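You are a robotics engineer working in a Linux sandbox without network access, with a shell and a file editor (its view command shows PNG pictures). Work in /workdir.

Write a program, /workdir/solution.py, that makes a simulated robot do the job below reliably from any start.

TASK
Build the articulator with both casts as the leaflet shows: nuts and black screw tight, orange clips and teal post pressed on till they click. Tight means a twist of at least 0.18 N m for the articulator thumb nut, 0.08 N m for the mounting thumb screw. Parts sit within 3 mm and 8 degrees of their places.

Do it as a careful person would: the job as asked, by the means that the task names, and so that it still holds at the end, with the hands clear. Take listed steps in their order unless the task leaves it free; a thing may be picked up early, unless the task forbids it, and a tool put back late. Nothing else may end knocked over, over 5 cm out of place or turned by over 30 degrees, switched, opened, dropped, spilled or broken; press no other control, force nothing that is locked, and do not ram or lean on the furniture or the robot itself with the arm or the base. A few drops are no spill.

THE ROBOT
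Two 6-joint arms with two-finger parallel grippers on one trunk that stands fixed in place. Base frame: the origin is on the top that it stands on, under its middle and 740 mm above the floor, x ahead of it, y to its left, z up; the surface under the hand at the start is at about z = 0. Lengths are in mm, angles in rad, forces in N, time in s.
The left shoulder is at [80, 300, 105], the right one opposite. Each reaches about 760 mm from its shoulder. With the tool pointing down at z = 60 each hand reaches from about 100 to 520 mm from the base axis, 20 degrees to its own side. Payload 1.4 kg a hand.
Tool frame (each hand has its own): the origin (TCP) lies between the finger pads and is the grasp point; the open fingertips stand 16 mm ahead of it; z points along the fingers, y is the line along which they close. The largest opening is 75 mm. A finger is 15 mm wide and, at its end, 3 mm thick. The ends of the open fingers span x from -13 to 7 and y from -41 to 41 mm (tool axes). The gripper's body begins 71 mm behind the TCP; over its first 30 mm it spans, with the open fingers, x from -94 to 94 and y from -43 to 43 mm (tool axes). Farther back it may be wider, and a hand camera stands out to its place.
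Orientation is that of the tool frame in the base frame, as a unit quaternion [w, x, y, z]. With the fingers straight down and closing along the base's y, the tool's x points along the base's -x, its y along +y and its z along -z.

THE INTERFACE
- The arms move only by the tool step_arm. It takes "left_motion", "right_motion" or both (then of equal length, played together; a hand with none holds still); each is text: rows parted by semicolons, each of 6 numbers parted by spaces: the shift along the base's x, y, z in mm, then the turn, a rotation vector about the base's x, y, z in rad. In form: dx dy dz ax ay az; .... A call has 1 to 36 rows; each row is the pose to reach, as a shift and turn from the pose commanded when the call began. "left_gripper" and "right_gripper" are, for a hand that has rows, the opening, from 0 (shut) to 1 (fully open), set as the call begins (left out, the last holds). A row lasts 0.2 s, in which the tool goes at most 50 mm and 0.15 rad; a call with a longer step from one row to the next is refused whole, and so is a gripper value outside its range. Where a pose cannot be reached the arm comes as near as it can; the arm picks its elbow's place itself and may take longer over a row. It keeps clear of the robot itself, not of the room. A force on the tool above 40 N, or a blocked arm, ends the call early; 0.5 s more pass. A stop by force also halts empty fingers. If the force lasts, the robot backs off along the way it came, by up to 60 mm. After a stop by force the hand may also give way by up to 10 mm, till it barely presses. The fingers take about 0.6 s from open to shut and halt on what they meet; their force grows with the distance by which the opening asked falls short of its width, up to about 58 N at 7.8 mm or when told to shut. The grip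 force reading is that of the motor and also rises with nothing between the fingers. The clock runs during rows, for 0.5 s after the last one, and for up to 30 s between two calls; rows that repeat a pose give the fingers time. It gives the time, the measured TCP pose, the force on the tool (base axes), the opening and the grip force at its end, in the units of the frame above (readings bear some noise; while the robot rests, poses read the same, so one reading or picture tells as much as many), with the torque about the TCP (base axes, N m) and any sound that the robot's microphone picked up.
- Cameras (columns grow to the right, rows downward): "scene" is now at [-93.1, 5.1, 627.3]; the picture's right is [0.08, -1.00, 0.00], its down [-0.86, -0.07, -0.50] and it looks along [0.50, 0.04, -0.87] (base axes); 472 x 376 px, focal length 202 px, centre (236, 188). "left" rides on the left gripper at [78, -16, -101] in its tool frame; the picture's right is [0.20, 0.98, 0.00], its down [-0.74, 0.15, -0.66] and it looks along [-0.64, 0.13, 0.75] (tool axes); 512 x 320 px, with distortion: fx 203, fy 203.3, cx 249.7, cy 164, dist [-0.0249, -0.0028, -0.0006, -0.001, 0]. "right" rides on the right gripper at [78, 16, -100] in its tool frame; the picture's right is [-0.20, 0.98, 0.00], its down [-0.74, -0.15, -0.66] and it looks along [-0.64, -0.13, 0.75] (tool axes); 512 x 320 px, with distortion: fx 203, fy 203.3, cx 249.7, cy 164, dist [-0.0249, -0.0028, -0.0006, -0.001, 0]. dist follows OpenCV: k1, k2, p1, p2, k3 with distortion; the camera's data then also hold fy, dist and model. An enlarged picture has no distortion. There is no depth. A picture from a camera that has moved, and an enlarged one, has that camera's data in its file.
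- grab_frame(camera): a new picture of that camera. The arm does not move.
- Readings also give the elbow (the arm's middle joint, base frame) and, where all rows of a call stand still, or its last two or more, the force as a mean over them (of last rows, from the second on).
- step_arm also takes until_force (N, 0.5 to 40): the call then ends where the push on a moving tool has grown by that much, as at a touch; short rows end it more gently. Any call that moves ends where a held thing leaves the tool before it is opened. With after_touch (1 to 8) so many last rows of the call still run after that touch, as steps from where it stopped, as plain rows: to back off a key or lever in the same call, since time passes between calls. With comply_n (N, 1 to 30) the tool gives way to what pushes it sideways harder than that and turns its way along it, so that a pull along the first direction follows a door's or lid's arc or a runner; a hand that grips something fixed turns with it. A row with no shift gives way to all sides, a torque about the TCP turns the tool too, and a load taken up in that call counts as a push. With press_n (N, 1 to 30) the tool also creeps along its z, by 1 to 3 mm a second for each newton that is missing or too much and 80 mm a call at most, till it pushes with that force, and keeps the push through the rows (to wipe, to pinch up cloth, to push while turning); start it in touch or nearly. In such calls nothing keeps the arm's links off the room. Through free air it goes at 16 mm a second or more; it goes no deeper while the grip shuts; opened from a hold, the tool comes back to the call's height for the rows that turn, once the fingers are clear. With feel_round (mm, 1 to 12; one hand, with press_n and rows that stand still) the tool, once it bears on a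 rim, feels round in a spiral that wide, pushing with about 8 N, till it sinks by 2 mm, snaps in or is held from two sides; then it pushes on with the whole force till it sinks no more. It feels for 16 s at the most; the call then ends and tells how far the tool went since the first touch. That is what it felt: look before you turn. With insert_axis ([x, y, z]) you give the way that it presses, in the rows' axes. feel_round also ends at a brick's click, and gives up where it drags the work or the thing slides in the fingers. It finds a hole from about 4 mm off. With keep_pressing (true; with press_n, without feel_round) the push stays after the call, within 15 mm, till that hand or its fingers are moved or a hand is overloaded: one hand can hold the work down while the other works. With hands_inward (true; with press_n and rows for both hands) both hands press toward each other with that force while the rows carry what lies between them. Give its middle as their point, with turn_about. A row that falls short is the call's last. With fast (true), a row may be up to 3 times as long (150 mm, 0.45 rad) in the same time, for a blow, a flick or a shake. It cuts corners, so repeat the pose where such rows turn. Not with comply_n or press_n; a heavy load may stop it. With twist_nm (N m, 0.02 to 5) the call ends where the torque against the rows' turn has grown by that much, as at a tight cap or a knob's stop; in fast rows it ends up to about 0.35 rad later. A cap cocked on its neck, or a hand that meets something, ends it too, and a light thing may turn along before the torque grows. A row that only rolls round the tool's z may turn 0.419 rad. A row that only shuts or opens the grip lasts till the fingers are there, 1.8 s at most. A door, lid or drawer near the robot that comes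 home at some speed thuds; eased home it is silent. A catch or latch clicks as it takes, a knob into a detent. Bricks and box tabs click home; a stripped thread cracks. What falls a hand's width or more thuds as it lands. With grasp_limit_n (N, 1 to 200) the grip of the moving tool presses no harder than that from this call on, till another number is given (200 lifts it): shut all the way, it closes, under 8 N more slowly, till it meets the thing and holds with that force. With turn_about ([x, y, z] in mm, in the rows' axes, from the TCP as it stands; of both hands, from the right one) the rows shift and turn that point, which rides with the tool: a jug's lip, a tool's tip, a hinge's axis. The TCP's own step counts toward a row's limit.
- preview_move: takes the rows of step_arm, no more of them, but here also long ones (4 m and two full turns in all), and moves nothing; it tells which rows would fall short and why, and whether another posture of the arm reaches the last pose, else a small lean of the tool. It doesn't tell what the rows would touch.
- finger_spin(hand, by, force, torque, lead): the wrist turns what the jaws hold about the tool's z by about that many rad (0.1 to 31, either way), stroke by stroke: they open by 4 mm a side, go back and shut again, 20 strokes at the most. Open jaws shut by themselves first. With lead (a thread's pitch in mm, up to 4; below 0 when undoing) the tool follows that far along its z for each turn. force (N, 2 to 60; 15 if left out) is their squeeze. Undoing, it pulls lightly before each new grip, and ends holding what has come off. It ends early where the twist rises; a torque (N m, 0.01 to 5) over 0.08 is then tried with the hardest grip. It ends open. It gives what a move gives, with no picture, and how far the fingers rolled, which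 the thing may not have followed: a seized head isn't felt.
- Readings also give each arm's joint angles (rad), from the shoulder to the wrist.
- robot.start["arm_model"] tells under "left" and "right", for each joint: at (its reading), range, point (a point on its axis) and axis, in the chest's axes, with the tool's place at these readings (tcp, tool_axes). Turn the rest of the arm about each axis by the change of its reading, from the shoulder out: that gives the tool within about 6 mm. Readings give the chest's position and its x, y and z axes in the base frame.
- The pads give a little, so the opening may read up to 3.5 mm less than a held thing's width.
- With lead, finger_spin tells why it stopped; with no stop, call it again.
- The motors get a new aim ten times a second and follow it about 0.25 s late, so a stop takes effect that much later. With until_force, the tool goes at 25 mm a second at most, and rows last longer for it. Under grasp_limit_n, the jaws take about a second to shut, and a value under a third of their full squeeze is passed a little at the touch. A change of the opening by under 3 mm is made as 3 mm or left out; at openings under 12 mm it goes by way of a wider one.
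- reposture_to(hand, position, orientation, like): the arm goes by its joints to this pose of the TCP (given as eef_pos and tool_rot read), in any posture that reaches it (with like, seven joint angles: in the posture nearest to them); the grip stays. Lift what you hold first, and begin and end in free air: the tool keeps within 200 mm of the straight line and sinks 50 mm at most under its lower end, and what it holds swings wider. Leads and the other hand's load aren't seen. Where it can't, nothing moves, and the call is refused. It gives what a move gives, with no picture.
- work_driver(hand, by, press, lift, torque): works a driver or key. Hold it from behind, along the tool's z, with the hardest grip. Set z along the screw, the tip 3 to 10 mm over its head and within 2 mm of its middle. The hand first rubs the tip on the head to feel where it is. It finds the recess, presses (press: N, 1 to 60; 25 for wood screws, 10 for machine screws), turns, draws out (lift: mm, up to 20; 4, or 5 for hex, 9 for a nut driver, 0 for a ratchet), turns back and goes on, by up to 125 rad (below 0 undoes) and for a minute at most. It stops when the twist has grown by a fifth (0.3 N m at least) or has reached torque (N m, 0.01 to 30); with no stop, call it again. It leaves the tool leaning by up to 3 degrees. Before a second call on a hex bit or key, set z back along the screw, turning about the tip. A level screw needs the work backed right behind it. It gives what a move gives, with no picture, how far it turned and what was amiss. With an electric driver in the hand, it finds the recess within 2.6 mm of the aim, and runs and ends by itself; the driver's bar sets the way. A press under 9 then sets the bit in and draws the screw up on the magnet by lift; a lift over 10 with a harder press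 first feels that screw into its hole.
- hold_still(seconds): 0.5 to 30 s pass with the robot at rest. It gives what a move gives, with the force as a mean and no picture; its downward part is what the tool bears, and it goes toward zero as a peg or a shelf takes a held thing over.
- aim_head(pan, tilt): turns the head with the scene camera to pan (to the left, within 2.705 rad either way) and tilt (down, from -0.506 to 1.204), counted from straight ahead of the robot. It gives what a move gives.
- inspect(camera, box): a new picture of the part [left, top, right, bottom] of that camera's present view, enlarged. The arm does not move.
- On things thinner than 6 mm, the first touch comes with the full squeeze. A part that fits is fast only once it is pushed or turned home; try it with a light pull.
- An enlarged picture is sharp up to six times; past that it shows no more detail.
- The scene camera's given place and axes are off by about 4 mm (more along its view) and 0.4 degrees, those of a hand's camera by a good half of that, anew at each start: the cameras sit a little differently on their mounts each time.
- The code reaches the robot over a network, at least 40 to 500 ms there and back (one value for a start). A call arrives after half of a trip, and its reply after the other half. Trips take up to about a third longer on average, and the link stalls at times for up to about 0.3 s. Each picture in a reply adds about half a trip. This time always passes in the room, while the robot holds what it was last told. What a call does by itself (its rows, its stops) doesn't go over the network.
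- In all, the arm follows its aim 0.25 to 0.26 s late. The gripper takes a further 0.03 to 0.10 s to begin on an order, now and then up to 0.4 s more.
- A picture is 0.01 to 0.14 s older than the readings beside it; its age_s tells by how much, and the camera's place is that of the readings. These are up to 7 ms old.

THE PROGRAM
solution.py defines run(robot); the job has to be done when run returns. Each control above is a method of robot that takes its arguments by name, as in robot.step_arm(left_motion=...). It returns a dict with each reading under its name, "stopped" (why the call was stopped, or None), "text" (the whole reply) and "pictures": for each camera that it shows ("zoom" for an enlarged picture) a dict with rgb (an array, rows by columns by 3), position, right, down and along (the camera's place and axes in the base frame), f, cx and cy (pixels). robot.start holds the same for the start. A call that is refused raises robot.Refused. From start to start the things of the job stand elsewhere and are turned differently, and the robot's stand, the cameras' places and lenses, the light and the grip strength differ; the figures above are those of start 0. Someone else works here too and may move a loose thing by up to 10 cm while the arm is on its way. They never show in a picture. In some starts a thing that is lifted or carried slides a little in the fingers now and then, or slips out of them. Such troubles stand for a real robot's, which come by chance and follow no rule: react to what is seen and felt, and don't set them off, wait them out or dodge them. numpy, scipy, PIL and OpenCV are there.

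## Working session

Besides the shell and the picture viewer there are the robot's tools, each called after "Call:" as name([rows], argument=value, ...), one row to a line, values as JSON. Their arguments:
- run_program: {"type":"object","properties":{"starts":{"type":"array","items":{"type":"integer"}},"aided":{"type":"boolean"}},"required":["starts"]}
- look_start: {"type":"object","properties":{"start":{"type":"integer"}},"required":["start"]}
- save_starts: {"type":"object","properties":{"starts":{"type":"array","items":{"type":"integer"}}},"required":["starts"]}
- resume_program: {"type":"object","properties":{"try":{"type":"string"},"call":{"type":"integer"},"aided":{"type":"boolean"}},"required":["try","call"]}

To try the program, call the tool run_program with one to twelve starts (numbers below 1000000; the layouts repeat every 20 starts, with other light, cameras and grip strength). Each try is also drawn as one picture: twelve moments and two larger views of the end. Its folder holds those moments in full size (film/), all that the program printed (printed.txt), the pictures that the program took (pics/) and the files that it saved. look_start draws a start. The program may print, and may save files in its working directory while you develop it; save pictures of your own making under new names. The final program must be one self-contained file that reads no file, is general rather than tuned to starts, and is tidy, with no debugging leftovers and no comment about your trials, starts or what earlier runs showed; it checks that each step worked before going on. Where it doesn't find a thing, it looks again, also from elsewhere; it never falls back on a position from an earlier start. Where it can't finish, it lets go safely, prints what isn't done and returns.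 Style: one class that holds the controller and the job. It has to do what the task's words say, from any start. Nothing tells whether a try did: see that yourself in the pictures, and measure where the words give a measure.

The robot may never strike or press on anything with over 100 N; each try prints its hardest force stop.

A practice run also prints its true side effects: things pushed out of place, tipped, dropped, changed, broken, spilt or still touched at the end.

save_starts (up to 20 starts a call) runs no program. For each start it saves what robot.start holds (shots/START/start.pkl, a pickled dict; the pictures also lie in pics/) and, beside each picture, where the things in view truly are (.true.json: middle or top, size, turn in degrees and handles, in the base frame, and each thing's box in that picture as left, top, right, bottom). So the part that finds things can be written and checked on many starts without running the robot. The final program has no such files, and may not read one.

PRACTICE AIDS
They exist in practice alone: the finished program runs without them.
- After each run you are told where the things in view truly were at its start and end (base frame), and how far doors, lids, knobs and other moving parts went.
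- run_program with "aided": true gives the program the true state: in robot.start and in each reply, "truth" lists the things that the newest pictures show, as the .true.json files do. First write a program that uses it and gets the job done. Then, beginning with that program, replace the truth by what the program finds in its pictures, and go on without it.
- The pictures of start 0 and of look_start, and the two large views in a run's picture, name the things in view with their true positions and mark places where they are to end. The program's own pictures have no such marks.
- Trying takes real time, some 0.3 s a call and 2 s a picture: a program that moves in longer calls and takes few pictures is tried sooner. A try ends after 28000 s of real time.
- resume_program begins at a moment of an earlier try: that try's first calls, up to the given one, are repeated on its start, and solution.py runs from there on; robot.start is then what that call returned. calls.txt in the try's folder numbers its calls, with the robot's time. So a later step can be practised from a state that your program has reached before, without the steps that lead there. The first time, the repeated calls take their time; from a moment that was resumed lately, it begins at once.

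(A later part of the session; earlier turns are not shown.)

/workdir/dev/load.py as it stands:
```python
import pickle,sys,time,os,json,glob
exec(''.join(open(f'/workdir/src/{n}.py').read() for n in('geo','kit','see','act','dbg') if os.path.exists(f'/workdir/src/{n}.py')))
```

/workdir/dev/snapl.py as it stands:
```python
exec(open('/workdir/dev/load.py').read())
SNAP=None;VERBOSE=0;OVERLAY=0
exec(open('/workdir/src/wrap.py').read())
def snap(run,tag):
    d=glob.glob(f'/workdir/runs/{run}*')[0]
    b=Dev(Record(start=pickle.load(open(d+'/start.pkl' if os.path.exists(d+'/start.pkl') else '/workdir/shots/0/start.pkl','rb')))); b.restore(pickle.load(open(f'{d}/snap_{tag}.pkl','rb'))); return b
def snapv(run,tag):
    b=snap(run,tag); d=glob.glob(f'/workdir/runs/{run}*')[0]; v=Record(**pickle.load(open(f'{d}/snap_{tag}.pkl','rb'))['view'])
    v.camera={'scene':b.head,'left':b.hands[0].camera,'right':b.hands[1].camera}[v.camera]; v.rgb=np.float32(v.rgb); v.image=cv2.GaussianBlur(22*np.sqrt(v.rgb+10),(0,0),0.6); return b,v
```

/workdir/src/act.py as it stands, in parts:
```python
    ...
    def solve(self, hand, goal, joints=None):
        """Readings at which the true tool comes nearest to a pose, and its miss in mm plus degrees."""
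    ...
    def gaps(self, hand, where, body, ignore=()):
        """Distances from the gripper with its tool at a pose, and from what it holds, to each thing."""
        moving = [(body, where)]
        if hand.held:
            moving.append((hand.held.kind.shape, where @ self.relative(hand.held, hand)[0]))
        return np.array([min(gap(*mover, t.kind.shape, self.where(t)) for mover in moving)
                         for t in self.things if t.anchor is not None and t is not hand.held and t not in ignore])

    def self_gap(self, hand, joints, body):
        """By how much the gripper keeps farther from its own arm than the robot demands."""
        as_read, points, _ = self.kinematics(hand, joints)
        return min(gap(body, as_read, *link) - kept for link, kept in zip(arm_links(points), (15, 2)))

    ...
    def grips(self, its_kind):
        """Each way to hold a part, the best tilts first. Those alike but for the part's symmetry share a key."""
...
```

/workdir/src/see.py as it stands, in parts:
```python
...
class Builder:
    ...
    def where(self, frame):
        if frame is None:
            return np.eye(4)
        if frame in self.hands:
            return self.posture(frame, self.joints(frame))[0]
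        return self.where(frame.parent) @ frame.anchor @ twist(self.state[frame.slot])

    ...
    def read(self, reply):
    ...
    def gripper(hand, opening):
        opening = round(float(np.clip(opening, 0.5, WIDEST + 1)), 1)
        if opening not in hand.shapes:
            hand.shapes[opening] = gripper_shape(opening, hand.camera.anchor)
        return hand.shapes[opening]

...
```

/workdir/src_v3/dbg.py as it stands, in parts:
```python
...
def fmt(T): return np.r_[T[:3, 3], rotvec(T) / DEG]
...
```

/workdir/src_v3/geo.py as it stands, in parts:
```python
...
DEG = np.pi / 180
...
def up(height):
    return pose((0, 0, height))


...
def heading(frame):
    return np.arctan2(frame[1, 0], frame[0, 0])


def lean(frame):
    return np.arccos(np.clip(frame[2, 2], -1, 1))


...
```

View /workdir/runs/027_start29/film.png

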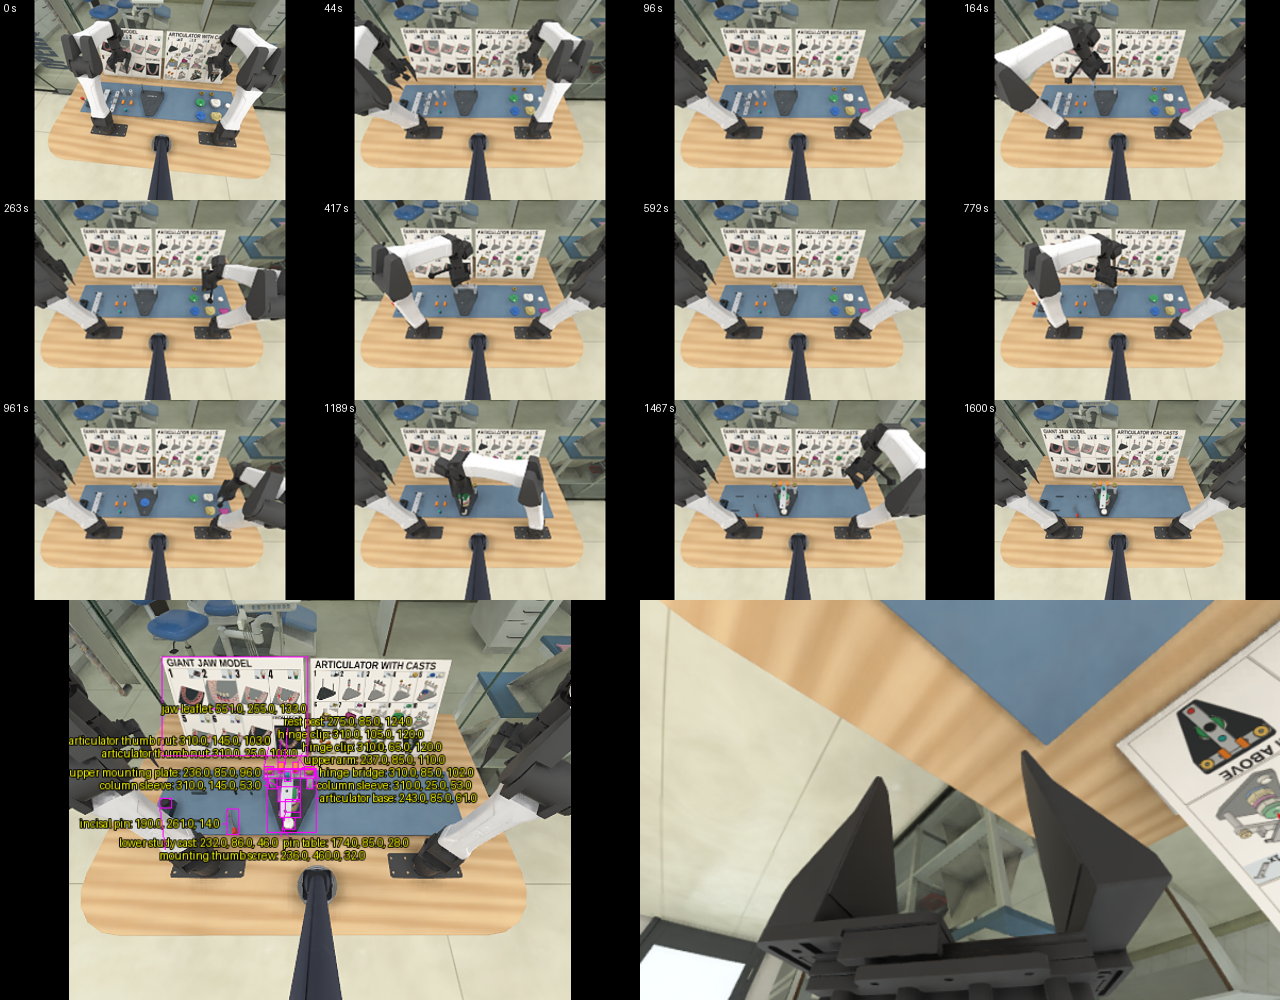

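```bash
cd /workdir && awk '/SNAP 5/,/SNAP 6/' runs/027_start24/printed.txt | cut -c1-190; echo; awk '/SNAP 4/,/stroke left/' runs/027_start25/printed.txt | cut -c1-150;  awk '/SNAP 4/,/stroke left/' runs/027_start28/printed.txt | cut -c1-150; awk '/SNAP 15/,/grip incisal pin \(16\) left yaw -60/' runs/027_start26/printed.txt | cut -c1-150; for s in 24 25 27; do awk '/SNAP 15/,/SNAP 16|yaw -91/' runs/027_start$s/printed.txt | cut -c1-150; done
```

```text
[389 874s] SNAP 5
[389 874s] grip lower plate (6) right yaw -1 tilt 20 cost 6.0 1.4s take seat
[401 902s] grasp True 54.9 tool miss [-0.02  0.01  0.59] at [ 184.8 -222.5    7.8    0.1    0.5   -1.6]
[403 907s] step_arm {'stopped': 'stopped in row 7 (right hand): the held thing left the tool; the commanded pose is now the measured one'}
[404 912s] PUT ASIDE lower plate (6) 0.0
[408 920s] SEARCH lower plate (6)
[418 954s]   found lower plate (6) [ 196.8 -142.3    8.     0.     0.  -152.2]
[418 954s] grip lower plate (6) right yaw 13 tilt 15 cost 7.3 1.4s take seat
[430 983s] grasp True 54.9 tool miss [-0.67 -0.2  -0.35] at [ 197.6 -143.9    8.    -0.6    0.5 -149.1]
[435 999s]   misfit 5.91 [ 5.6  1.3 10.1] [ 0.8 -0.2  0.1]
[438 1003s]   misfit 1.48 [ 1.4  0.1 10.5] [0.2 0.3 0.1]
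[441 1006s]   misfit 1.01 [ 0.7 -0.5 10.5] [0.2 0.6 0. ]
[444 1010s]   misfit 0.64 [0.3 0.4 6.8] [ 0.5 -0.3 -0.2]
[444 1010s] WIGGLE 1.5
[447 1016s]   misfit 0.94 [0.3 0.6 6.8] [ 0.8 -0.8 -0.2]
[447 1016s] WIGGLE 2.5
[450 1022s]   misfit 1.4 [0.2 1.  6.7] [ 0.8 -0.4 -0.6]
[452 1025s]   pic r 203  [-0.2 -0.6 -0.4  0.  -0.1  0. ] mat:100 bas:92 sle2:100 bri3:88 thu4:82 thu5:97 low6:50 inc16:67  inhand [ 0.  -0.1 -0.1  0.   0.   0. ]
[453 1025s]   pic r 743  [ 0. -0. -0. -0.  0.  0.] bas:91 bri3:89 low6:49  inhand [-0.  0.  0.  0.  0.  0.]
[453 1025s] PUT ASIDE lower plate (6) 54.9
[464 1045s]   found lower plate (6) [194.5 -53.1   8.   -0.   -0.  147.8]
[464 1045s] grip lower plate (6) right yaw 148 tilt 20 cost 7.1 2.2s take seat
[474 1061s] grasp True 54.9 tool miss [-0.15  0.02 -0.51] at [194.6 -52.4   8.   -0.7   0.4 146.4]
[479 1074s]   misfit 3.38 [ 2.6 -1.9 11.2] [-0.2  0.3 -0.3]
[482 1078s]   misfit 1.66 [-0.1 -1.5  8.4] [-0.3  0.1 -0.2]
[485 1081s]   misfit 0.59 [-0.5 -0.2  9.6] [-0.   0.3  0. ]
[488 1085s]   misfit 0.53 [0.5 0.1 2.9] [ 0.1 -0.2  0. ]
[488 1085s] WIGGLE 1.5
[491 1091s]   misfit 0.44 [ 0.3  0.1 -0.3] [ 0.1 -0.5  0.2]
[495 1095s]   misfit 0.54 [-0.1  0.2 -0.1] [-0.1 -0.2  0.8]
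[495 1095s] placed lower plate (6) [-0.07  0.25 13.92 -0.06 -0.2   0.78] base [236.71  83.25   8.1   -0.03  -0.07  -0.59]
[495 1095s] SNAP 6

[245 578s] SNAP 4
[245 578s] grip thumb nut (5) right yaw 0 tilt 20 cost 2.4 2.6s take seat
[257 606s] grasp True 27.1 tool miss [-0.08  0.07 -1.04] at [ 344.5 -309.9    8.    -0.2   -0.1   -0.4]
[261 616s]   misfit 2.9 [-2.  -1.8  9.8] [-0.   1.1  0. ]
[264 620s]   misfit 0.34 [-0.2  0.3 11.2] [-0.1 -0.  -0.2]
[267 624s]   misfit 1.34 [0.4 1.1 9.7] [-0.3 -0.9 -0.4]
[267 624s] WIGGLE 1.5
[270 630s]   misfit 2.31 [0.9 1.8 9.8] [-0.3 -1.8 -0.4]
[270 630s] WIGGLE 2.5
[273 636s]   misfit 3.45 [1.5 2.7 9.8] [-0.4 -2.2 -0.5]
[276 639s]   misfit 0.64 [-0.1  0.6 13. ] [-0.1 -0.2 -0.2]
[279 644s]   misfit 0.64 [-0.3 -0.5 -0.3] [-0.3  0.1 -0.2]
[283 648s]   misfit 0.87 [-0.4 -0.7  0.2] [-0.3 -0.1 -0.5]
[283 648s] placed thumb nut (5) [ 73.56 -60.69  95.67  -0.23  -0.23  59.48] base [237.71  80.37   8.02   0.01  -0.02  -0.33]
[283 648s] stroke left 72 -163
[258 559s] SNAP 4
[258 559s] grip thumb nut (5) right yaw 0 tilt 15 cost 2.1 1.8s take seat
[270 586s] grasp True 27.0 tool miss [ 0.3   0.04 -1.69] at [ 345.2 -312.7    8.    -0.    -0.2   -0.5]
[274 595s]   misfit 2.31 [-0.5 -2.1  9.4] [ 0.   0.7 -0.4]
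[277 598s]   misfit 1.07 [ 0.1  1.  12.5] [ 0.4 -0.2 -0.2]
[280 602s]   misfit 0.52 [ 0.3  0.4 12.2] [0.2 0.1 0.4]
[283 606s]   misfit 1.54 [0.2 1.3 9.5] [-0.3 -1.5  0.3]
[283 606s] WIGGLE 1.5
[286 611s]   misfit 1.8 [0.2 1.4 9.7] [-0.8 -2.3  0.1]
[286 611s] WIGGLE 2.5
[289 617s]   misfit 2.29 [0.6 1.8 9.7] [-0.7 -2.3 -0.1]
[292 620s]   misfit 1.12 [ 0.2  1.  14.6] [-0.5 -0.4  0.1]
[295 623s]   misfit 0.39 [-0.2 -0.3 12.5] [0.3 0.3 0.2]
[298 627s]   misfit 0.48 [-0.2 -0.4  0.1] [ 0.  -0.3  0.2]
[302 632s]   misfit 0.63 [-0.3 -0.6  0.2] [-0.  -0.  -0.1]
[302 632s] placed thumb nut (5) [ 73.72 -60.56  95.7   -0.02  -0.07  59.95] base [237.6   78.34   8.03  -0.    -0.04  -0.02]
[302 632s] stroke left 72 -168
[716 1541s] SNAP 15
[716 1541s] grip incisal pin (16) left yaw 60 tilt 20 cost 3.8 1.0s take seat
[720 1552s]   pic l 673  [ 0.1  0.  -0.2  0.   0.   0. ] mat:100 hol:35 inc16:94 thu17:83  
[723 1556s]   pic l 579  [ 0.   0.1 -0.2  0.   0.   0. ] mat:100 hol:43 inc16:93 thu17:91 lef:100  
[727 1562s]   pic l 579  [ 0.1  0.  -0.2  0.   0.   0. ] mat:97 hol:42 inc16:91 thu17:89  
[727 1562s] grasp True 14.0 tool miss [-0.52 -0.57 -0.79] at [188.2 465.1   7.7   0.1   0.5   0.8]
[732 1579s]   misfit 7.06 [-6.5 -2.2 77. ] [-0.2 -1.1  0.3]
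[735 1583s]   misfit 1.26 [-0.1 -1.2 78.7] [ 0.1 -0.2  0.2]
[738 1587s]   misfit 1.3 [ 0.2 -1.2 78.5] [ 0.3 -0.2  0.1]
[741 1591s]   misfit 1.19 [ 0.2 -1.1 78.7] [-0.  -0.1  0.2]
[742 1595s]   misfit 2.71 [ 0.9 -2.4 67.1] [ 0.4 -0.2  0.2]
[745 1599s]   misfit 3.17 [ 0.6 -3.1 -1.2] [ 0.2 -0.2  0.8]
[749 1604s]   misfit 3.56 [ 0.7 -3.4 -1.2] [-0.4 -0.5  0.5]
[749 1604s] grip incisal pin (16) left yaw -60 tilt 20 cost 7.4 3.9s take seat
[785 1561s] SNAP 15
[785 1561s] grip incisal pin (16) left yaw 45 tilt 25 cost 3.7 1.2s take seat
[796 1581s] grasp True 14.0 tool miss [-0.35 -0.63  0.18] at [195.3 459.    7.7  -0.4  -0.   -0.7]
[801 1596s]   misfit 7.1 [ 4.1  5.7 78.5] [ 0.2 -0.6 -0.4]
[804 1600s]   misfit 1.94 [ 1.7 -0.7 78.7] [ 0.5 -0.1  0.6]
[807 1603s]   misfit 0.99 [ 0.9  0.3 78.5] [-0.   0.3  0.2]
[808 1607s]   misfit 1.46 [ 0.4 -1.3 66.8] [0.2 0.  0.1]
[811 1611s]   pic l 563  [ 0. -0. -0.  0. -0.  0.] mat:100 bas:97 pin7:100 low8:98 wax9:100 upp10:100 upp11:52 upp12:91 inc16:82  inhand [-0.2 -0.   0
[811 1611s]   misfit 2.27 [ 1.  -2.  -1.2] [ 0.4 -0.1  0.4]
[815 1616s]   misfit 2.93 [ 1.6 -2.3 -1. ] [ 0.8 -0.1  0.5]
[815 1616s] placed incisal pin (16) [ -60.48   -2.53   25.48    0.38   -0.95 -119.51] base [236.53  83.23   8.15  -0.02  -0.03  -0.57]
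[815 1616s] SNAP 16
[736 1560s] SNAP 15
[736 1560s] grip incisal pin (16) left yaw 60 tilt 25 cost 4.3 1.3s take seat
[747 1580s] grasp True 14.2 tool miss [0.46 0.55 0.18] at [193.5 456.4   7.9  -0.3  -0.2   0. ]
[752 1596s]   misfit 3.62 [ 1.2  3.3 75.3] [-0.1  0.9  0. ]
[755 1599s]   misfit 2.18 [ 0.4 -2.  79. ] [ 0.5 -0.2  0.2]
[758 1603s]   misfit 0.62 [-0.3 -0.5 79.4] [ 0.2 -0.1 -0.1]
[759 1607s]   misfit 1.18 [ 0.3 -1.1 66.1] [0.1 0.  0.1]
[762 1611s]   misfit 1.64 [ 0.3 -1.6 -0.4] [0.  0.1 0.4]
[766 1616s]   misfit 1.81 [ 0.3 -1.7 -0.3] [ 0.5 -0.1  1.2]
[766 1616s] placed incisal pin (16) [ -62.17   -1.53   26.17    0.18   -0.63 -133.67] base [237.47  80.98   8.07  -0.    -0.01  -0.25]
[766 1616s] SNAP 16
[708 1259s] SNAP 15
[708 1259s] grip incisal pin (16) left yaw 60 tilt 25 cost 4.1 1.2s take seat
[719 1276s] grasp True 14.1 tool miss [-0.5  -1.43 -2.33] at [190.  460.9   7.8  -0.6  -0.4   1.2]
[724 1290s]   misfit 3.69 [ 0.1  3.5 76.5] [-0.8  0.3  0.5]
[727 1294s]   misfit 2.12 [ 0.7 -1.8 78.5] [ 0.9 -0.7  0.3]
[730 1296s]   misfit 0.81 [ 0.2 -0.7 78.2] [-0.  -0.3  0.3]
[731 1299s]   misfit 1.95 [ 0.8 -1.7 66.7] [ 0.4  0.  -0. ]
[734 1303s]   misfit 3.27 [ 1.5 -2.8 -1.3] [0.6 0.2 0.6]
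[738 1307s]   misfit 4.02 [ 2.  -3.2 -0.9] [1.5 0.3 0.3]
[738 1307s] grip incisal pin (16) left yaw -91 tilt 26 cost 7.3 3.6s take seat
```

```bash
cd /workdir && sed -n '/def choose_grip/,/return best/p' src/act.py; cat > /tmp/t4.py <<'E'
exec(open('/workdir/dev/snapl.py').read())
b=snap('027_start28',7); p=b.parts[7]; print(fmt(b.where(p)))
for t in b.things[3:]:
    if t.parent is None: print(t.name,fmt(b.where(t)).round(1))
for g in b.grips(p.kind):
    if g.hand.name!='right': continue
    T=b.where(p)@g.tool; h=g.hand; j,m=b.solve(h,T); j2,m2=b.solve(h,up(40)@T,j); body=b.gripper(h,g.width+18)
    tilt=round(180-lean(T)/DEG)
    if tilt<=10: print('yaw',round(heading(T)/DEG%360-180),'tilt',tilt,(j/DEG).round(),round(m,1),round(m2,1),'self',round(min(b.self_gap(h,j,body),b.self_gap(h,j2,body)),1),'gap',b.gaps(h,T,body,(p,b.mat)).min().round(1))
E
python3 /tmp/t4.py
```

```text
    def choose_grip(self, part, lies, seat):
        """The best grip to take a part where it lies and put it on a seat; either pose may be None."""
        best, at_seat = Record(cost=np.inf), {}
        for grip in self.grips(part.kind):
            if grip.cost + at_seat.get(grip.key, 0) >= best.cost:
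                continue
            if lies is not None:
                grip.cost += self.to_take(grip, part, lies)
            if seat is not None and grip.cost < best.cost:
                if grip.key not in at_seat:
                    at_seat[grip.key] = min(self.to_seat(grip, part, seat @ turned)
                                            for turned in self.likenesses(part.kind))
                grip.cost += at_seat[grip.key]
            if grip.cost < best.cost:
                best = grip
        return best
[ 187.07 -316.8     8.03   -0.02    0.01   -0.14]
lower cast (8) [ 187.1 -316.8    8.    -0.     0.    -0.1]
wax bite (9) [ 186.6 -404.8    8.    -0.    -0.    -0.2]
upper cast (10) [ 273.2 -322.     7.9    0.    -0.    -0.1]
upper plate (11) [ 275.3 -231.9    8.1    0.     0.     0.1]
upper arm (12) [236.2 378.6  15.1  -0.    0.   -0.1]
clip (13) [233.  203.5   8.   -0.    0.  179.9]
clip (14) [233.1 255.5   7.9   0.   -0.   -0. ]
post (15) [177.9 223.6   8.    0.    0.   -0.1]
incisal pin (16) [193.5 453.8   8.1  -0.   -0.   -0.1]
thumb screw (17) [238.4 453.6  18.5   0.   -0.   -0.1]
yaw 0 tilt 10 [ -4. -28. 147.  53.  90.  -1.] 0.0 0.0 self -35.5 gap 16.6
yaw 180 tilt 10 [-45. -28. 153.  66.  72. 116.] 36.0 36.1 self -27.4 gap 16.6
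yaw 90 tilt 10 [ -0. -30. 148.  65.  81. -87.] 0.0 0.0 self -5.9 gap 15.5
yaw -90 tilt 10 [ -9. -30. 148.  63. 101.  84.] 0.0 0.0 self -3.5 gap 17.0
yaw 60 tilt 10 [ -4. -30. 148.  60.  82. -60.] 0.0 0.0 self -5.7 gap 12.2
yaw -120 tilt 10 [-13. -30. 147.  67. 100. 111.] 0.0 0.0 self -13.2 gap 13.4
yaw -60 tilt 10 [ -5. -30. 148.  59.  99.  58.] 0.0 0.0 self -4.6 gap 14.8
yaw 120 tilt 10 [   3.  -30.  148.   69.   82. -114.] 0.0 0.0 self -21.7 gap 15.6
yaw 0 tilt 5 [ -4. -22. 144.  55.  90.  -0.] 0.0 0.0 self -30.8 gap 16.5
yaw 180 tilt 5 [-48. -34. 156.  66.  70. 116.] 32.7 32.8 self -36.2 gap 16.2
yaw 90 tilt 5 [  7. -30. 148.  63.  86. -80.] 0.0 0.0 self -5.3 gap 15.0
yaw -90 tilt 5 [-16. -29. 148.  62.  96.  77.] 0.0 0.0 self -2.6 gap 16.1
yaw 60 tilt 5 [  2. -27. 147.  60.  86. -55.] 0.0 0.0 self -4.1 gap 8.7
yaw -120 tilt 5 [-20. -31. 149.  66.  96. 104.] 0.0 0.0 self -13.3 gap 14.9
yaw -60 tilt 5 [-10. -27. 146.  59.  95.  53.] 0.0 0.0 self -4.1 gap 11.2
yaw 120 tilt 5 [  10.  -33.  149.   67.   86. -107.] 0.0 0.0 self -22.2 gap 17.9
yaw 0 tilt 0 [ -3. -15. 141.  57.  91.  -0.] 0.0 0.0 self -23.3 gap 16.4
yaw 180 tilt 0 [-51. -40. 159.  66.  68. 116.] 29.1 50.5 self -43.8 gap 15.9
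yaw 90 tilt 0 [ 14. -29. 148.  62.  90. -73.] 0.0 0.0 self -5.3 gap 14.7
yaw -90 tilt 0 [-22. -27. 147.  61.  91.  71.] 0.0 0.0 self -1.4 gap 16.3
yaw 60 tilt 0 [  7. -23. 145.  60.  91. -50.] 0.0 0.0 self -1.1 gap 7.5
yaw -120 tilt 0 [-27. -32. 150.  64.  91.  96.] 0.0 0.0 self -13.3 gap 16.1
yaw -60 tilt 0 [-15. -22. 145.  59.  91.  49.] 0.0 0.0 self -1.3 gap 9.4
yaw 120 tilt 0 [  17.  -35.  151.   66.   90. -100.] 0.0 0.0 self -23.1 gap 20.1
```

```bash
cd /workdir && wc -l src/*.py && cat src/geo.py
```

```text
   698 src/act.py
    17 src/dbg.py
     4 src/end.py
   333 src/geo.py
   110 src/kit.py
   463 src/see.py
   115 src/wrap.py
    25 src/x_hold.py
    32 src/x_nut.py
    41 src/x_p.py
    16 src/x_s.py
    28 src/x_spin.py
    16 src/x_t.py
  1898 total
"""Builds the dental articulator with both casts, in the order of its leaflet.

Every thing is modelled as a few convex solids. One Kalman filter holds the poses of all things together
with the errors of both arms and of the cameras, and is corrected by fitting the models' outlines to the
edges in each picture. Lengths are in mm and angles in rad, unless a name or comment says degrees.
"""
from types import SimpleNamespace as Record

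import cv2
import numpy as np

DEG = np.pi / 180


# ---------------------------------------------------------------------------------------------- poses

def turn(vector):
    return cv2.Rodrigues(np.array(vector, float))[0]


def rotvec(rotation):
    return cv2.Rodrigues(np.ascontiguousarray(rotation[:3, :3]))[0].ravel()


def pose(shift=(0, 0, 0), rotation=np.eye(3)):
    result = np.eye(4)
    result[:3, :3], result[:3, 3] = rotation, shift
    return result


def twist(six):
    return pose(six[:3], turn(six[3:]))


def flat(x, y, z, yaw=0.0):
    return twist([x, y, z, 0, 0, yaw])


def up(height):
    return pose((0, 0, height))


def inverse(frame):
    return pose(-frame[:3, :3].T @ frame[:3, 3], frame[:3, :3].T)


def apply(frame, points):
    return np.asarray(points) @ frame[:3, :3].T + frame[:3, 3]


def skew(v):
    return np.array([[0, -v[2], v[1]], [v[2], 0, -v[0]], [-v[1], v[0], 0]])


def cross(a, b):
    return a[..., [1, 2, 0]] * b[..., [2, 0, 1]] - a[..., [2, 0, 1]] * b[..., [1, 2, 0]]


def adjoint(frame):
    """Carries a twist (shift, turn) from a frame's own axes into those of its parent."""
    result = np.zeros((6, 6))
    result[:3, :3] = result[3:, 3:] = frame[:3, :3]
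    result[:3, 3:] = skew(frame[:3, 3]) @ frame[:3, :3]
    return result


def norm(a):
    return np.linalg.norm(a, axis=-1)


def unit(a):
    return a / (norm(a)[..., None] + 1e-12)


def heading(frame):
    return np.arctan2(frame[1, 0], frame[0, 0])


def lean(frame):
    return np.arccos(np.clip(frame[2, 2], -1, 1))


def pointing_down(yaw, tilt):
    """Tool orientation with the fingers down, tilted toward the direction yaw, closing across it."""
    return turn([0, 0, yaw]) @ turn([0, -tilt, 0]) @ np.diag([-1.0, 1.0, -1.0])


# ---------------------------------------------------------------------------------------------- solids

def circle(radius, centre=(0, 0), corners=40):
    angles = (np.arange(corners) + 0.5) * 2 * np.pi / corners
    return centre + radius * np.c_[np.cos(angles), np.sin(angles)]


def mirrored(*half):
    return np.array(list(half) + [(x, -y) for x, y in half[::-1] if y], float)


def box(length, width, centre=(0, 0)):
    return mirrored((length / 2, width / 2), (-length / 2, width / 2)) + centre


def inset(polygon, depth):
    side = unit(np.roll(polygon, -1, 0) - polygon)
    after = np.c_[side[:, 1], -side[:, 0]]
    before = np.roll(after, 1, 0)
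    return polygon - depth * (after + before) / (1 + (after * before).sum(1))[:, None]


def rounded(polygon, radius):
    core = inset(polygon, radius)
    side = np.roll(core, -1, 0) - core
    after = np.arctan2(-side[:, 0], side[:, 1])
    before = np.roll(after, 1)
    angles = before[:, None] + np.linspace(0, 1, 4) * ((after - before) % (2 * np.pi))[:, None]
    return (core[:, None] + radius * np.dstack([np.cos(angles), np.sin(angles)])).reshape(-1, 2)


def loft(rings, frame=np.eye(4), seen=True, joined=None):
    """A convex solid through rings (polygon, height). It hides what is behind it; its outline is looked
    for in pictures if seen, apart from the rim of a joined end (0: bottom, 1: top)."""
    grid = apply(frame, [np.c_[polygon, np.full(len(polygon), z)] for polygon, z in rings])
    levels, corners = grid.shape[:2]
    following = np.roll(grid, -1, 1)
    walls = cross(following[1:] - grid[:-1], grid[1:] - following[:-1]).reshape(-1, 3)
    normals = unit(np.vstack([walls, -frame[:3, 2], frame[:3, 2]]))
    vertices = grid.reshape(-1, 3)
    vertex = np.arange(levels * corners).reshape(levels, corners)
    wall, cap = vertex[:-1], len(walls)
    edges = np.vstack([
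        np.c_[vertex.ravel(), np.roll(vertex, -1, 1).ravel(),
              np.r_[np.full(corners, cap), wall.ravel()], np.r_[wall.ravel(), np.full(corners, cap + 1)]],
        np.c_[wall.ravel(), vertex[1:].ravel(), wall.ravel(), np.roll(wall, 1, 1).ravel()]])
    along = [np.linspace(vertices[a], vertices[b], 1 + int(norm(vertices[a] - vertices[b]) / 5), False)
             for a, b in edges[:, :2]]
    points = np.vstack(along)
    points = points[np.unique(np.round(points / 2.5), axis=0, return_index=True)[1]]
    if joined is not None:
        edges = edges[(edges[:, 2:] != cap + joined).all(1)]
    return Record(vertices=vertices, normals=normals, offsets=(vertices @ normals.T).max(0), edges=edges,
                  points=points, solid=True, seen=seen)


def prism(polygon, bottom, top, lower_bevel=0.0, upper_bevel=0.0, **options):
    rings = [(inset(polygon, lower_bevel), bottom)] if lower_bevel else []
    rings += [(polygon, bottom + lower_bevel), (polygon, top - upper_bevel)]
    rings += [(inset(polygon, upper_bevel), top)] if upper_bevel else []
    return loft(rings, **options)


def peg(centre, radius, bottom, shoulder, top, tip_radius):
    profile = [(radius, bottom), (radius, shoulder), (tip_radius, top)]
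    return loft([(circle(r, centre, 20), z) for r, z in profile], joined=0)


def mark(polygon, height):
    """An outline drawn on an upward face, such as the rim of a hole."""
    index = np.arange(len(polygon))
    return Record(vertices=np.c_[polygon, np.full(len(polygon), height)], normals=np.array([[0, 0, 1.0]]),
                  offsets=np.array([height]), edges=np.c_[index, np.roll(index, -1), 0 * index, 0 * index],
                  points=np.zeros((0, 3)), solid=False, seen=True)


def shape(*solids):
    points = np.vstack([solid.points for solid in solids])
    return Record(solids=solids, points=points, low=points.min(0), high=points.max(0))


def depth_outside(body, points):
    """How far the nearest of some points, given in the body's frame, lies outside it; 50 at most."""
    near = points[((points > body.low - 25) & (points < body.high + 25)).all(1)]
    if not len(near):
        return 50.0
    return min((near @ s.normals.T - s.offsets).max(1).min() for s in body.solids if s.solid)


def gap(first, first_pose, second, second_pose):
    relative = inverse(first_pose) @ second_pose
    middle = apply(relative, (second.low + second.high) / 2)
    if norm(middle - np.clip(middle, first.low, first.high)) > norm(second.high - second.low) / 2 + 25:
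        return 50.0
    return min(depth_outside(first, apply(relative, second.points)),
               depth_outside(second, apply(inverse(relative), first.points)))


def gripper_shape(opening, camera):
    """Fingers, sliders, body and camera of a hand, in its tool frame."""
    sections = [(-52.0, 5.7, -65.2, 3.6, 23.8, 19.6), (-12.8, 5.2, -29.9, 0.7, 7.6, 2.5),
                (14.0, 4.9, -7.0, 0.0, 2.85, 3.25)]
    solids = []
    for side in (1, -1):
        rings = []
        for z, front, back, inner, front_outer, back_outer in sections:
            ring = np.array([(front, inner), (front, front_outer), (back, back_outer), (back, inner)])
            rings.append((((ring + [0, opening / 2]) * [1, side])[::side], z))
        solids += [loft(rings[:2], seen=False), loft(rings[1:], joined=0),
                   prism(box(78, 32, (-32, side * (opening / 2 + 13))), -76, -52, seen=False)]
    return shape(*solids, prism(box(104, 90, (-43, 0)), -135, -66, seen=False),
                 prism(box(30, 30), -30, -2, frame=camera, seen=False))


def link_shape(length, radius):
    return shape(prism(circle(radius, corners=8), -radius / 2, length + radius / 2, seen=False))


# ---------------------------------------------------------------------------------------------- pictures

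def project(view, points):
    """Pixels of points that are given in the camera's frame."""
    depth = np.maximum(points[..., 2], 1e-3)
    x, y = points[..., 0] / depth, points[..., 1] / depth
    if view.distortion is not None:
        k1, k2, p1, p2 = view.distortion[:4]
        r = np.minimum(x * x + y * y, 3.0)
        radial = 1 + k1 * r + k2 * r * r
        x, y = (x * radial + 2 * p1 * x * y + p2 * (r + 2 * x * x),
                y * radial + 2 * p2 * x * y + p1 * (r + 2 * y * y))
    return np.stack([x, y], -1) * view.focal + view.centre


def in_view(view, points, pixels):
    return ((points[..., 2] > 20) & (norm(points[..., :2]) < 1.7 * points[..., 2])
            & (pixels > 3).all(-1) & (pixels < view.size - 4).all(-1))


def sample(image, pixels):
    listed = pixels.reshape(-1, 2).astype(np.float32)
    padded = np.vstack([listed, np.zeros((1000 - len(listed) % 1000, 2), np.float32)]).reshape(-1, 1000, 2)
    values = cv2.remap(image, padded, None, cv2.INTER_LINEAR, borderMode=cv2.BORDER_REPLICATE)
    return values.reshape((-1,) + image.shape[2:])[:len(listed)].reshape(pixels.shape[:-1] + image.shape[2:])


def make_view(picture, camera):
    rgb = np.asarray(picture["rgb"], np.float32)
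    return Record(camera=camera, rgb=rgb, size=np.array(rgb.shape[1::-1]), distortion=picture.get("dist"),
                  focal=np.array([picture["f"], picture.get("fy", picture["f"])]),
                  centre=np.array([picture["cx"], picture["cy"]]) - 0.5,
                  image=cv2.GaussianBlur(22 * np.sqrt(rgb + 10), (0, 0), 0.6), gradients={}, hits={})


def camera_pose(picture):
    u, _, vt = np.linalg.svd(np.c_[picture["right"], picture["down"], picture["along"]])
    return pose(picture["position"], u @ vt)


def hidden(points, bodies):
    """Which points (camera frame) lie behind one of the bodies, each a shape and its pose there."""
    result = np.zeros(len(points), bool)
    reach = norm(points)
    for body, frame in bodies:
        middle = apply(frame, (body.low + body.high) / 2)
        near = norm(cross(points, middle)) < reach * norm(body.high - body.low) / 2
        back = inverse(frame)
        for solid in body.solids:
            index = np.flatnonzero(near & ~result)
            if not solid.solid or not len(index):
                continue
            rate = points[index] @ back[:3, :3].T @ solid.normals.T
            crossing = (solid.offsets - 0.05 - solid.normals @ back[:3, 3]) / np.where(rate, rate, 1e-9)
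            enters = np.where(rate < 0, crossing, 0).max(1)
            leaves = np.where(rate >= 0, crossing, 1).min(1)
            result[index[(enters > 0) & (enters < leaves) & (enters < 0.999)]] = True
    return result


def outline(view, body, frame, spacing):
    """Points (camera frame) along a body's outline, with the outward normal of each in the picture."""
    eye = inverse(frame)[:3, 3]
    rows = [np.zeros((0, 9))]
    for solid in body.solids:
        if not solid.seen:
            continue
        facing = (solid.normals @ eye > solid.offsets)[solid.edges[:, 2:]]
        edges = solid.edges[facing[:, 0] != facing[:, 1] if solid.solid else facing[:, 0]]
        vertices = apply(frame, solid.vertices)
        a, b = vertices[edges[:, 0]], vertices[edges[:, 1]]
        apparent = norm(cross(unit(a + b), b - a)) / np.maximum(np.maximum(a[:, 2], b[:, 2]), 60)
        ends = np.r_[0, np.cumsum(apparent * view.focal[0] / spacing)]
        places = np.arange(0.5, ends[-1])
        k = np.searchsorted(ends, places) - 1
        points = a[k] + ((places - ends[k]) / np.diff(ends)[k])[:, None] * (b - a)[k]
        rows.append(np.c_[points, unit(b - a)[k], unit(points - vertices.mean(0))])
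    points, along, outward = np.split(np.vstack(rows), 3, 1)
    pixels = project(view, points)
    normals = unit(project(view, points + 0.01 * along) - pixels)[:, ::-1] * [1, -1]
    normals *= np.where(((project(view, points + 0.01 * outward) - pixels) * normals).sum(1) < 0, -1, 1)[:, None]
    keep = in_view(view, points, pixels)
    return points[keep], normals[keep]


def find_edges(view, pixels, normals, reach):
    """Offset along its normal from each pixel to the likeliest edge within its reach, and its strength."""
    span = np.ceil(reach.max()) + 1.5
    steps = np.arange(-span, span + 0.1, 0.5)
    line = pixels[:, None] + steps[:, None] * normals[:, None]
    beside = 1.2 * normals[:, None, ::-1] * [1, -1]
    colours = sample(view.image, np.stack([line - beside, line, line + beside])).mean(0)
    strength, steps = norm(colours[:, 4:] - colours[:, :-4]), steps[3:-3]
    left, middle, right = strength[:, :-2], strength[:, 1:-1], strength[:, 2:]
    distance = np.abs(steps) / reach[:, None]
    merit = np.sqrt(middle) * np.exp(-0.8 * distance ** 2) * (middle >= left) * (middle > right) * (distance <= 1)
    best = np.arange(len(pixels)), merit.argmax(1)
    bend = np.minimum(left[best] - 2 * middle[best] + right[best], -1e-6)
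    offsets = steps[best[1]] + np.clip(0.25 * (left[best] - right[best]) / bend, -0.25, 0.25)
    return offsets, middle[best] * (merit[best] > 0)


def edge_score(view, pixels, normals, blur):
    """From 0 to 1: how well outlines (last two axes of pixels) lie on edges that run the same way."""
    if blur not in view.gradients:
        smooth = cv2.GaussianBlur(view.image, (0, 0), blur)
        gx, gy = (cv2.Sobel(smooth, cv2.CV_32F, *order) * blur / 8 for order in ((1, 0), (0, 1)))
        view.gradients[blur] = np.dstack([(gx * gx).sum(2), (gx * gy).sum(2), (gy * gy).sum(2)])
    weights = np.c_[normals[:, 0] ** 2, 2 * normals[:, 0] * normals[:, 1], normals[:, 1] ** 2]
    strength = np.sqrt(np.maximum((sample(view.gradients[blur], pixels) * weights).sum(-1), 0))
    inside = (pixels > 0).all(-1) & (pixels < view.size).all(-1)
    return np.where(inside, strength / (strength + 10), 0.25).mean(-1)


def support(hits, things, unseen=0.0):
    """The share of some things' outlines that a fit found on edges."""
    flags = np.concatenate([hits.get(thing.name, []) for thing in things])
    return flags.mean() if len(flags) >= 14 else unseen


def blueness(rgb):
    return np.log(rgb[..., 2] + 12) - np.log(rgb[..., 0] + 12)


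def tints(rgb, reference):
    """Colours as red against green, blue against green and lightness, all relative to a reference."""
    ratio = np.log(rgb + 12) - np.log(reference + 12)
    return np.stack([ratio[..., 0] - ratio[..., 1], ratio[..., 2] - ratio[..., 1], ratio.mean(-1)], -1)
```

```bash
cd /workdir && cat src/kit.py
```

```text
# ---------------------------------------------------------------------------------------------- the kit

def kind(name, *solids, **facts):
    """A kind of part. Its frame is at its foot; x points to the articulator's back when it is built in.

    symmetry  how many turns about z look alike; 0 for a round part
    rest      height of its foot over the mat where it lies ready
    rough     how far its true outline may lie from the model's
    colour    middle and spread of its tint, relative to the mat's
    grips     (direction in degrees, x, y, width) of each way to take it; direction None means any
    tips      height of the fingertips over its foot when it is held
    squeeze   grip force in N
    tilt      the best tilt of the hand, in degrees
    entry     how far over its seat it first meets what guides it
    span      distance from its axis of the features that must meet
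    proud     how far over its place it stays until it is screwed down or pressed on
    torque    the twist in N m to tighten it with, well over what it needs
    clicks    whether it is pressed on
    on_arm    whether it goes onto or through the upper arm, which has some play
    """
    usual = dict(symmetry=1, rest=0.0, rough=0.1, squeeze=30, tilt=15, span=0.0, proud=0.0,
                 torque=0.0, clicks=False, on_arm=False)
    return Record(name=name, shape=shape(*solids), **{**usual, **facts})


BOTH = (1, -1)
CAST = mirrored((25, 20), (20, 27), (8, 29.5), (-19, 22), (-29, 0))
TEETH = mirrored((17, 26), (0, 24), (-14, 17), (-23, 5))
KEY = mirrored((9.5, 12), (-9.5, 4.7))
CAST_GRIPS = [(0, 8, 0, 59), (180, 8, 0, 59), (90, -2, 0, 54), (-90, -2, 0, 54),
              (60, -1, -8, 58), (-120, -1, -8, 58), (-60, -1, 8, 58), (120, -1, 8, 58)]
GREY = ((0.15, -0.11, 0.25), (0.08, 0.07, 0.48))
WHITE = ((0.19, -0.17, 0.45), (0.08, 0.07, 0.42))

MAT = kind("mat", prism(rounded(box(239.9, 959.6), 3), -5, 0, 0, 2.1), symmetry=2, rough=0.5,
           colour=((0, 0, -0.1), (0.08, 0.07, 0.35)))
BASE = kind(
    "base", prism(rounded(mirrored((95.8, 77.8), (51.7, 77.8), (-81.8, 23.9)), 7.7), 0, 13.9, 2.5, 0.8),
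    *(peg((74, 60 * s), 4, 13.9, 103.8, 105, 2.8) for s in BOTH),
    *(peg((0, 18 * s), 3.05, 13.9, 16.2, 21, 1.5) for s in BOTH), peg((-62, 0), 4.1, 13.9, 14.4, 21, 2.5),
    colour=((0.13, -0.1, -0.4), (0.07, 0.07, 0.28)), rough=0.15)
HOLDER = kind("holder", prism(box(75.6, 31.3), 0, 21.4), symmetry=2, rough=0.4,
              colour=((0.05, -0.05, -0.8), (0.09, 0.09, 0.48)))
SLEEVE = kind(
    "sleeve", prism(circle(9.56), 0, 62, 0.67, 0.67), mark(circle(4.43), 62),
    symmetry=0, colour=GREY, grips=[(None, 0, 0, 19)], tips=36, entry=91)
BRIDGE = kind(
    "bridge", prism(rounded(box(150, 24), 5.7), 0, 12, 0.55, 0.55),
    *(mark(circle(4.47, (60 * s, 0)), 12) for s in BOTH),
    *(loft([(box(8.1, 6.1, (20 * s, 7.5 * t)), 12), (box(8.1, 6.1, (20 * s, 7.5 * t)), 33),
            (box(5.7, 2.2, (20 * s, 8.3 * t)), 36)], joined=0) for s in BOTH for t in BOTH),
    symmetry=2, colour=GREY, grips=[(d, x, 0, 24) for d in (0, 180) for x in (0, 10, -10)],
    tips=1.5, squeeze=45, entry=29, span=60)
NUT = kind(
    "thumb nut", prism(circle(13.8), 5.1, 15, 0.1, 1.1), prism(circle(9.2), 0, 5.1, 0.3, joined=1),
    mark(circle(4.3), 15), symmetry=0, rough=0.2, colour=((0.31, -0.64, -0.2), (0.13, 0.22, 0.45)),
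    grips=[(None, 0, 0, 27.6)], tips=3, entry=9.5, proud=7.5, torque=0.3)
LOWER_PLATE = kind(
    "lower plate", prism(circle(27.95, corners=60), 0, 10, 0.1, 1),
    *(mark(circle(3.32, (0, 18 * s)), 10) for s in BOTH), prism(KEY, 10, 15, 0, 1.3, seen=False),
    mark(inset(KEY, 1.3), 15), colour=((-0.32, 0.33, -0.1), (0.16, 0.14, 0.35)),
    grips=[(None, 0, 0, 56)], tips=1.5, entry=7, span=18)
TABLE = kind(
    "pin table", prism(circle(16), 0, 13.9, 0.9, 0.8),
    symmetry=0, rough=0.2, colour=WHITE, grips=[(None, 0, 0, 32)], tips=2, entry=7)
LOWER_CAST = kind(
    "lower cast", prism(CAST, 0, 16.1, 0.9, 0.8), prism(TEETH, 16.1, 28, seen=False),
    colour=((0.25, -0.52, 0.15), (0.09, 0.14, 0.42)), grips=CAST_GRIPS, tips=3, entry=5, span=12)
WAX = kind(
    "wax bite", prism(rounded(mirrored((16.8, 28.5), (-3, 27.2), (-17.6, 19.9), (-25.3, 8.1)), 4.3), 0, 9, 0.7),
    rough=0.25, colour=((0.88, 0.38, 0), (0.35, 0.22, 0.5)), tips=1.5, squeeze=6, entry=5, span=20,
    grips=[(0, 8, 0, 56), (180, 8, 0, 56), (90, -4, 0, 42), (-90, -4, 0, 42)])
UPPER_CAST = kind(
    "upper cast", prism(CAST, 12.3, 28.2, 0.4, 0.7), prism(TEETH, 0, 12.3, seen=False),
    prism(KEY, 28.2, 33, 0, 1.3, seen=False), colour=WHITE, grips=CAST_GRIPS, tips=13, entry=5, span=20)
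UPPER_PLATE = kind(
    "upper plate", prism(circle(27.97, corners=60), 0, 12.4, 0.15, 1.5), mark(circle(6.3), 12.4),
    mark(mirrored((-13, 6.2), (-25.4, 0)), 12.4), colour=((-0.55, -0.53, -0.17), (0.27, 0.17, 0.35)),
    grips=[(None, 0, 0, 56)], tips=2, entry=5, span=12)
ARM = kind(
    "upper arm", prism(rounded(box(155, 30.5, (1.5, 0)), 3.9), 0, 8, 0.45, 0.45),
    prism(circle(3.35, corners=20), -30.1, 30.1, 0.5, 0.5, frame=twist([74.6, 0, 4, 90 * DEG, 0, 0])),
    peg((40, 0), 3.5, 8, 13.5, 15.7, 2.2), mark(circle(4.8), 8), mark(circle(5.3, (-62, 0)), 8),
    rest=7, rough=0.15, colour=GREY, grips=[(0, 4, 0, 30.5), (180, 4, 0, 30.5)], tips=1, squeeze=50, entry=20, span=74)
CLIP = kind(
    "clip", prism(rounded(box(27.9, 15.05), 2.9), 0, 13.1, 0.75, 0.75),
    symmetry=2, colour=((0.62, -0.8, -0.1), (0.17, 0.32, 0.48)), grips=[(0, 0, 0, 15), (180, 0, 0, 15)],
    tips=2.5, squeeze=200, tilt=10, entry=6.5, span=10, proud=1.3, clicks=True)
POST = kind(
    "post", prism(circle(7.44), 0, 28, 0.35, 2.1),
    symmetry=0, colour=((-0.72, -0.13, -0.35), (0.32, 0.13, 0.45)), grips=[(None, 0, 0, 15)],
    tips=10, squeeze=200, tilt=10, entry=7.5, proud=0.7, clicks=True, on_arm=True)
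PIN = kind(
    "incisal pin", prism(circle(7.45), 77.9, 96, 1.7, 1.7), prism(circle(3.5, corners=20), 0, 77.9, 1, joined=1),
    symmetry=0, colour=((1.05, -0.28, -0.35), (0.32, 0.22, 0.45)), grips=[(None, 0, 0, 15)],
    tips=79, entry=75, on_arm=True)
SCREW = kind(
    "thumb screw", prism(circle(13.2), 14.4, 26, 0.9, 0.9), prism(circle(3, corners=20), 0, 14.4, 1, joined=1),
    symmetry=0, rest=10.5, rough=0.2, colour=((0.17, -0.15, -0.8), (0.08, 0.07, 0.42)),
    grips=[(None, 0, 0, 26.4)], tips=18, entry=6, proud=6, torque=0.2, on_arm=True)

# The leaflet's order: each part with its place on the base as x, y, z and a turn in degrees.
LEAFLET = [
    (SLEEVE, 74, -60, 14, 0), (SLEEVE, 74, 60, 14, 0), (BRIDGE, 74, 0, 76, 90),
    (NUT, 74, 60, 88, 0), (NUT, 74, -60, 88, 0), (LOWER_PLATE, 0, 0, 14, 0), (TABLE, -62, 0, 14, 0),
    (LOWER_CAST, -2, 0, 24, 0), (WAX, -0.5, 0, 48.2, 0), (UPPER_CAST, -2, 0, 53.4, 0), (UPPER_PLATE, 0, 0, 81.4, 0),
    (ARM, 0, 0, 94, 0), (CLIP, 74, -20, 105.2, 0), (CLIP, 74, 20, 105.2, 0),
    (POST, 40, 0, 102, 0), (PIN, -62, 0, 26.5, 0), (SCREW, 0, 0, 90.5, 0)]
```

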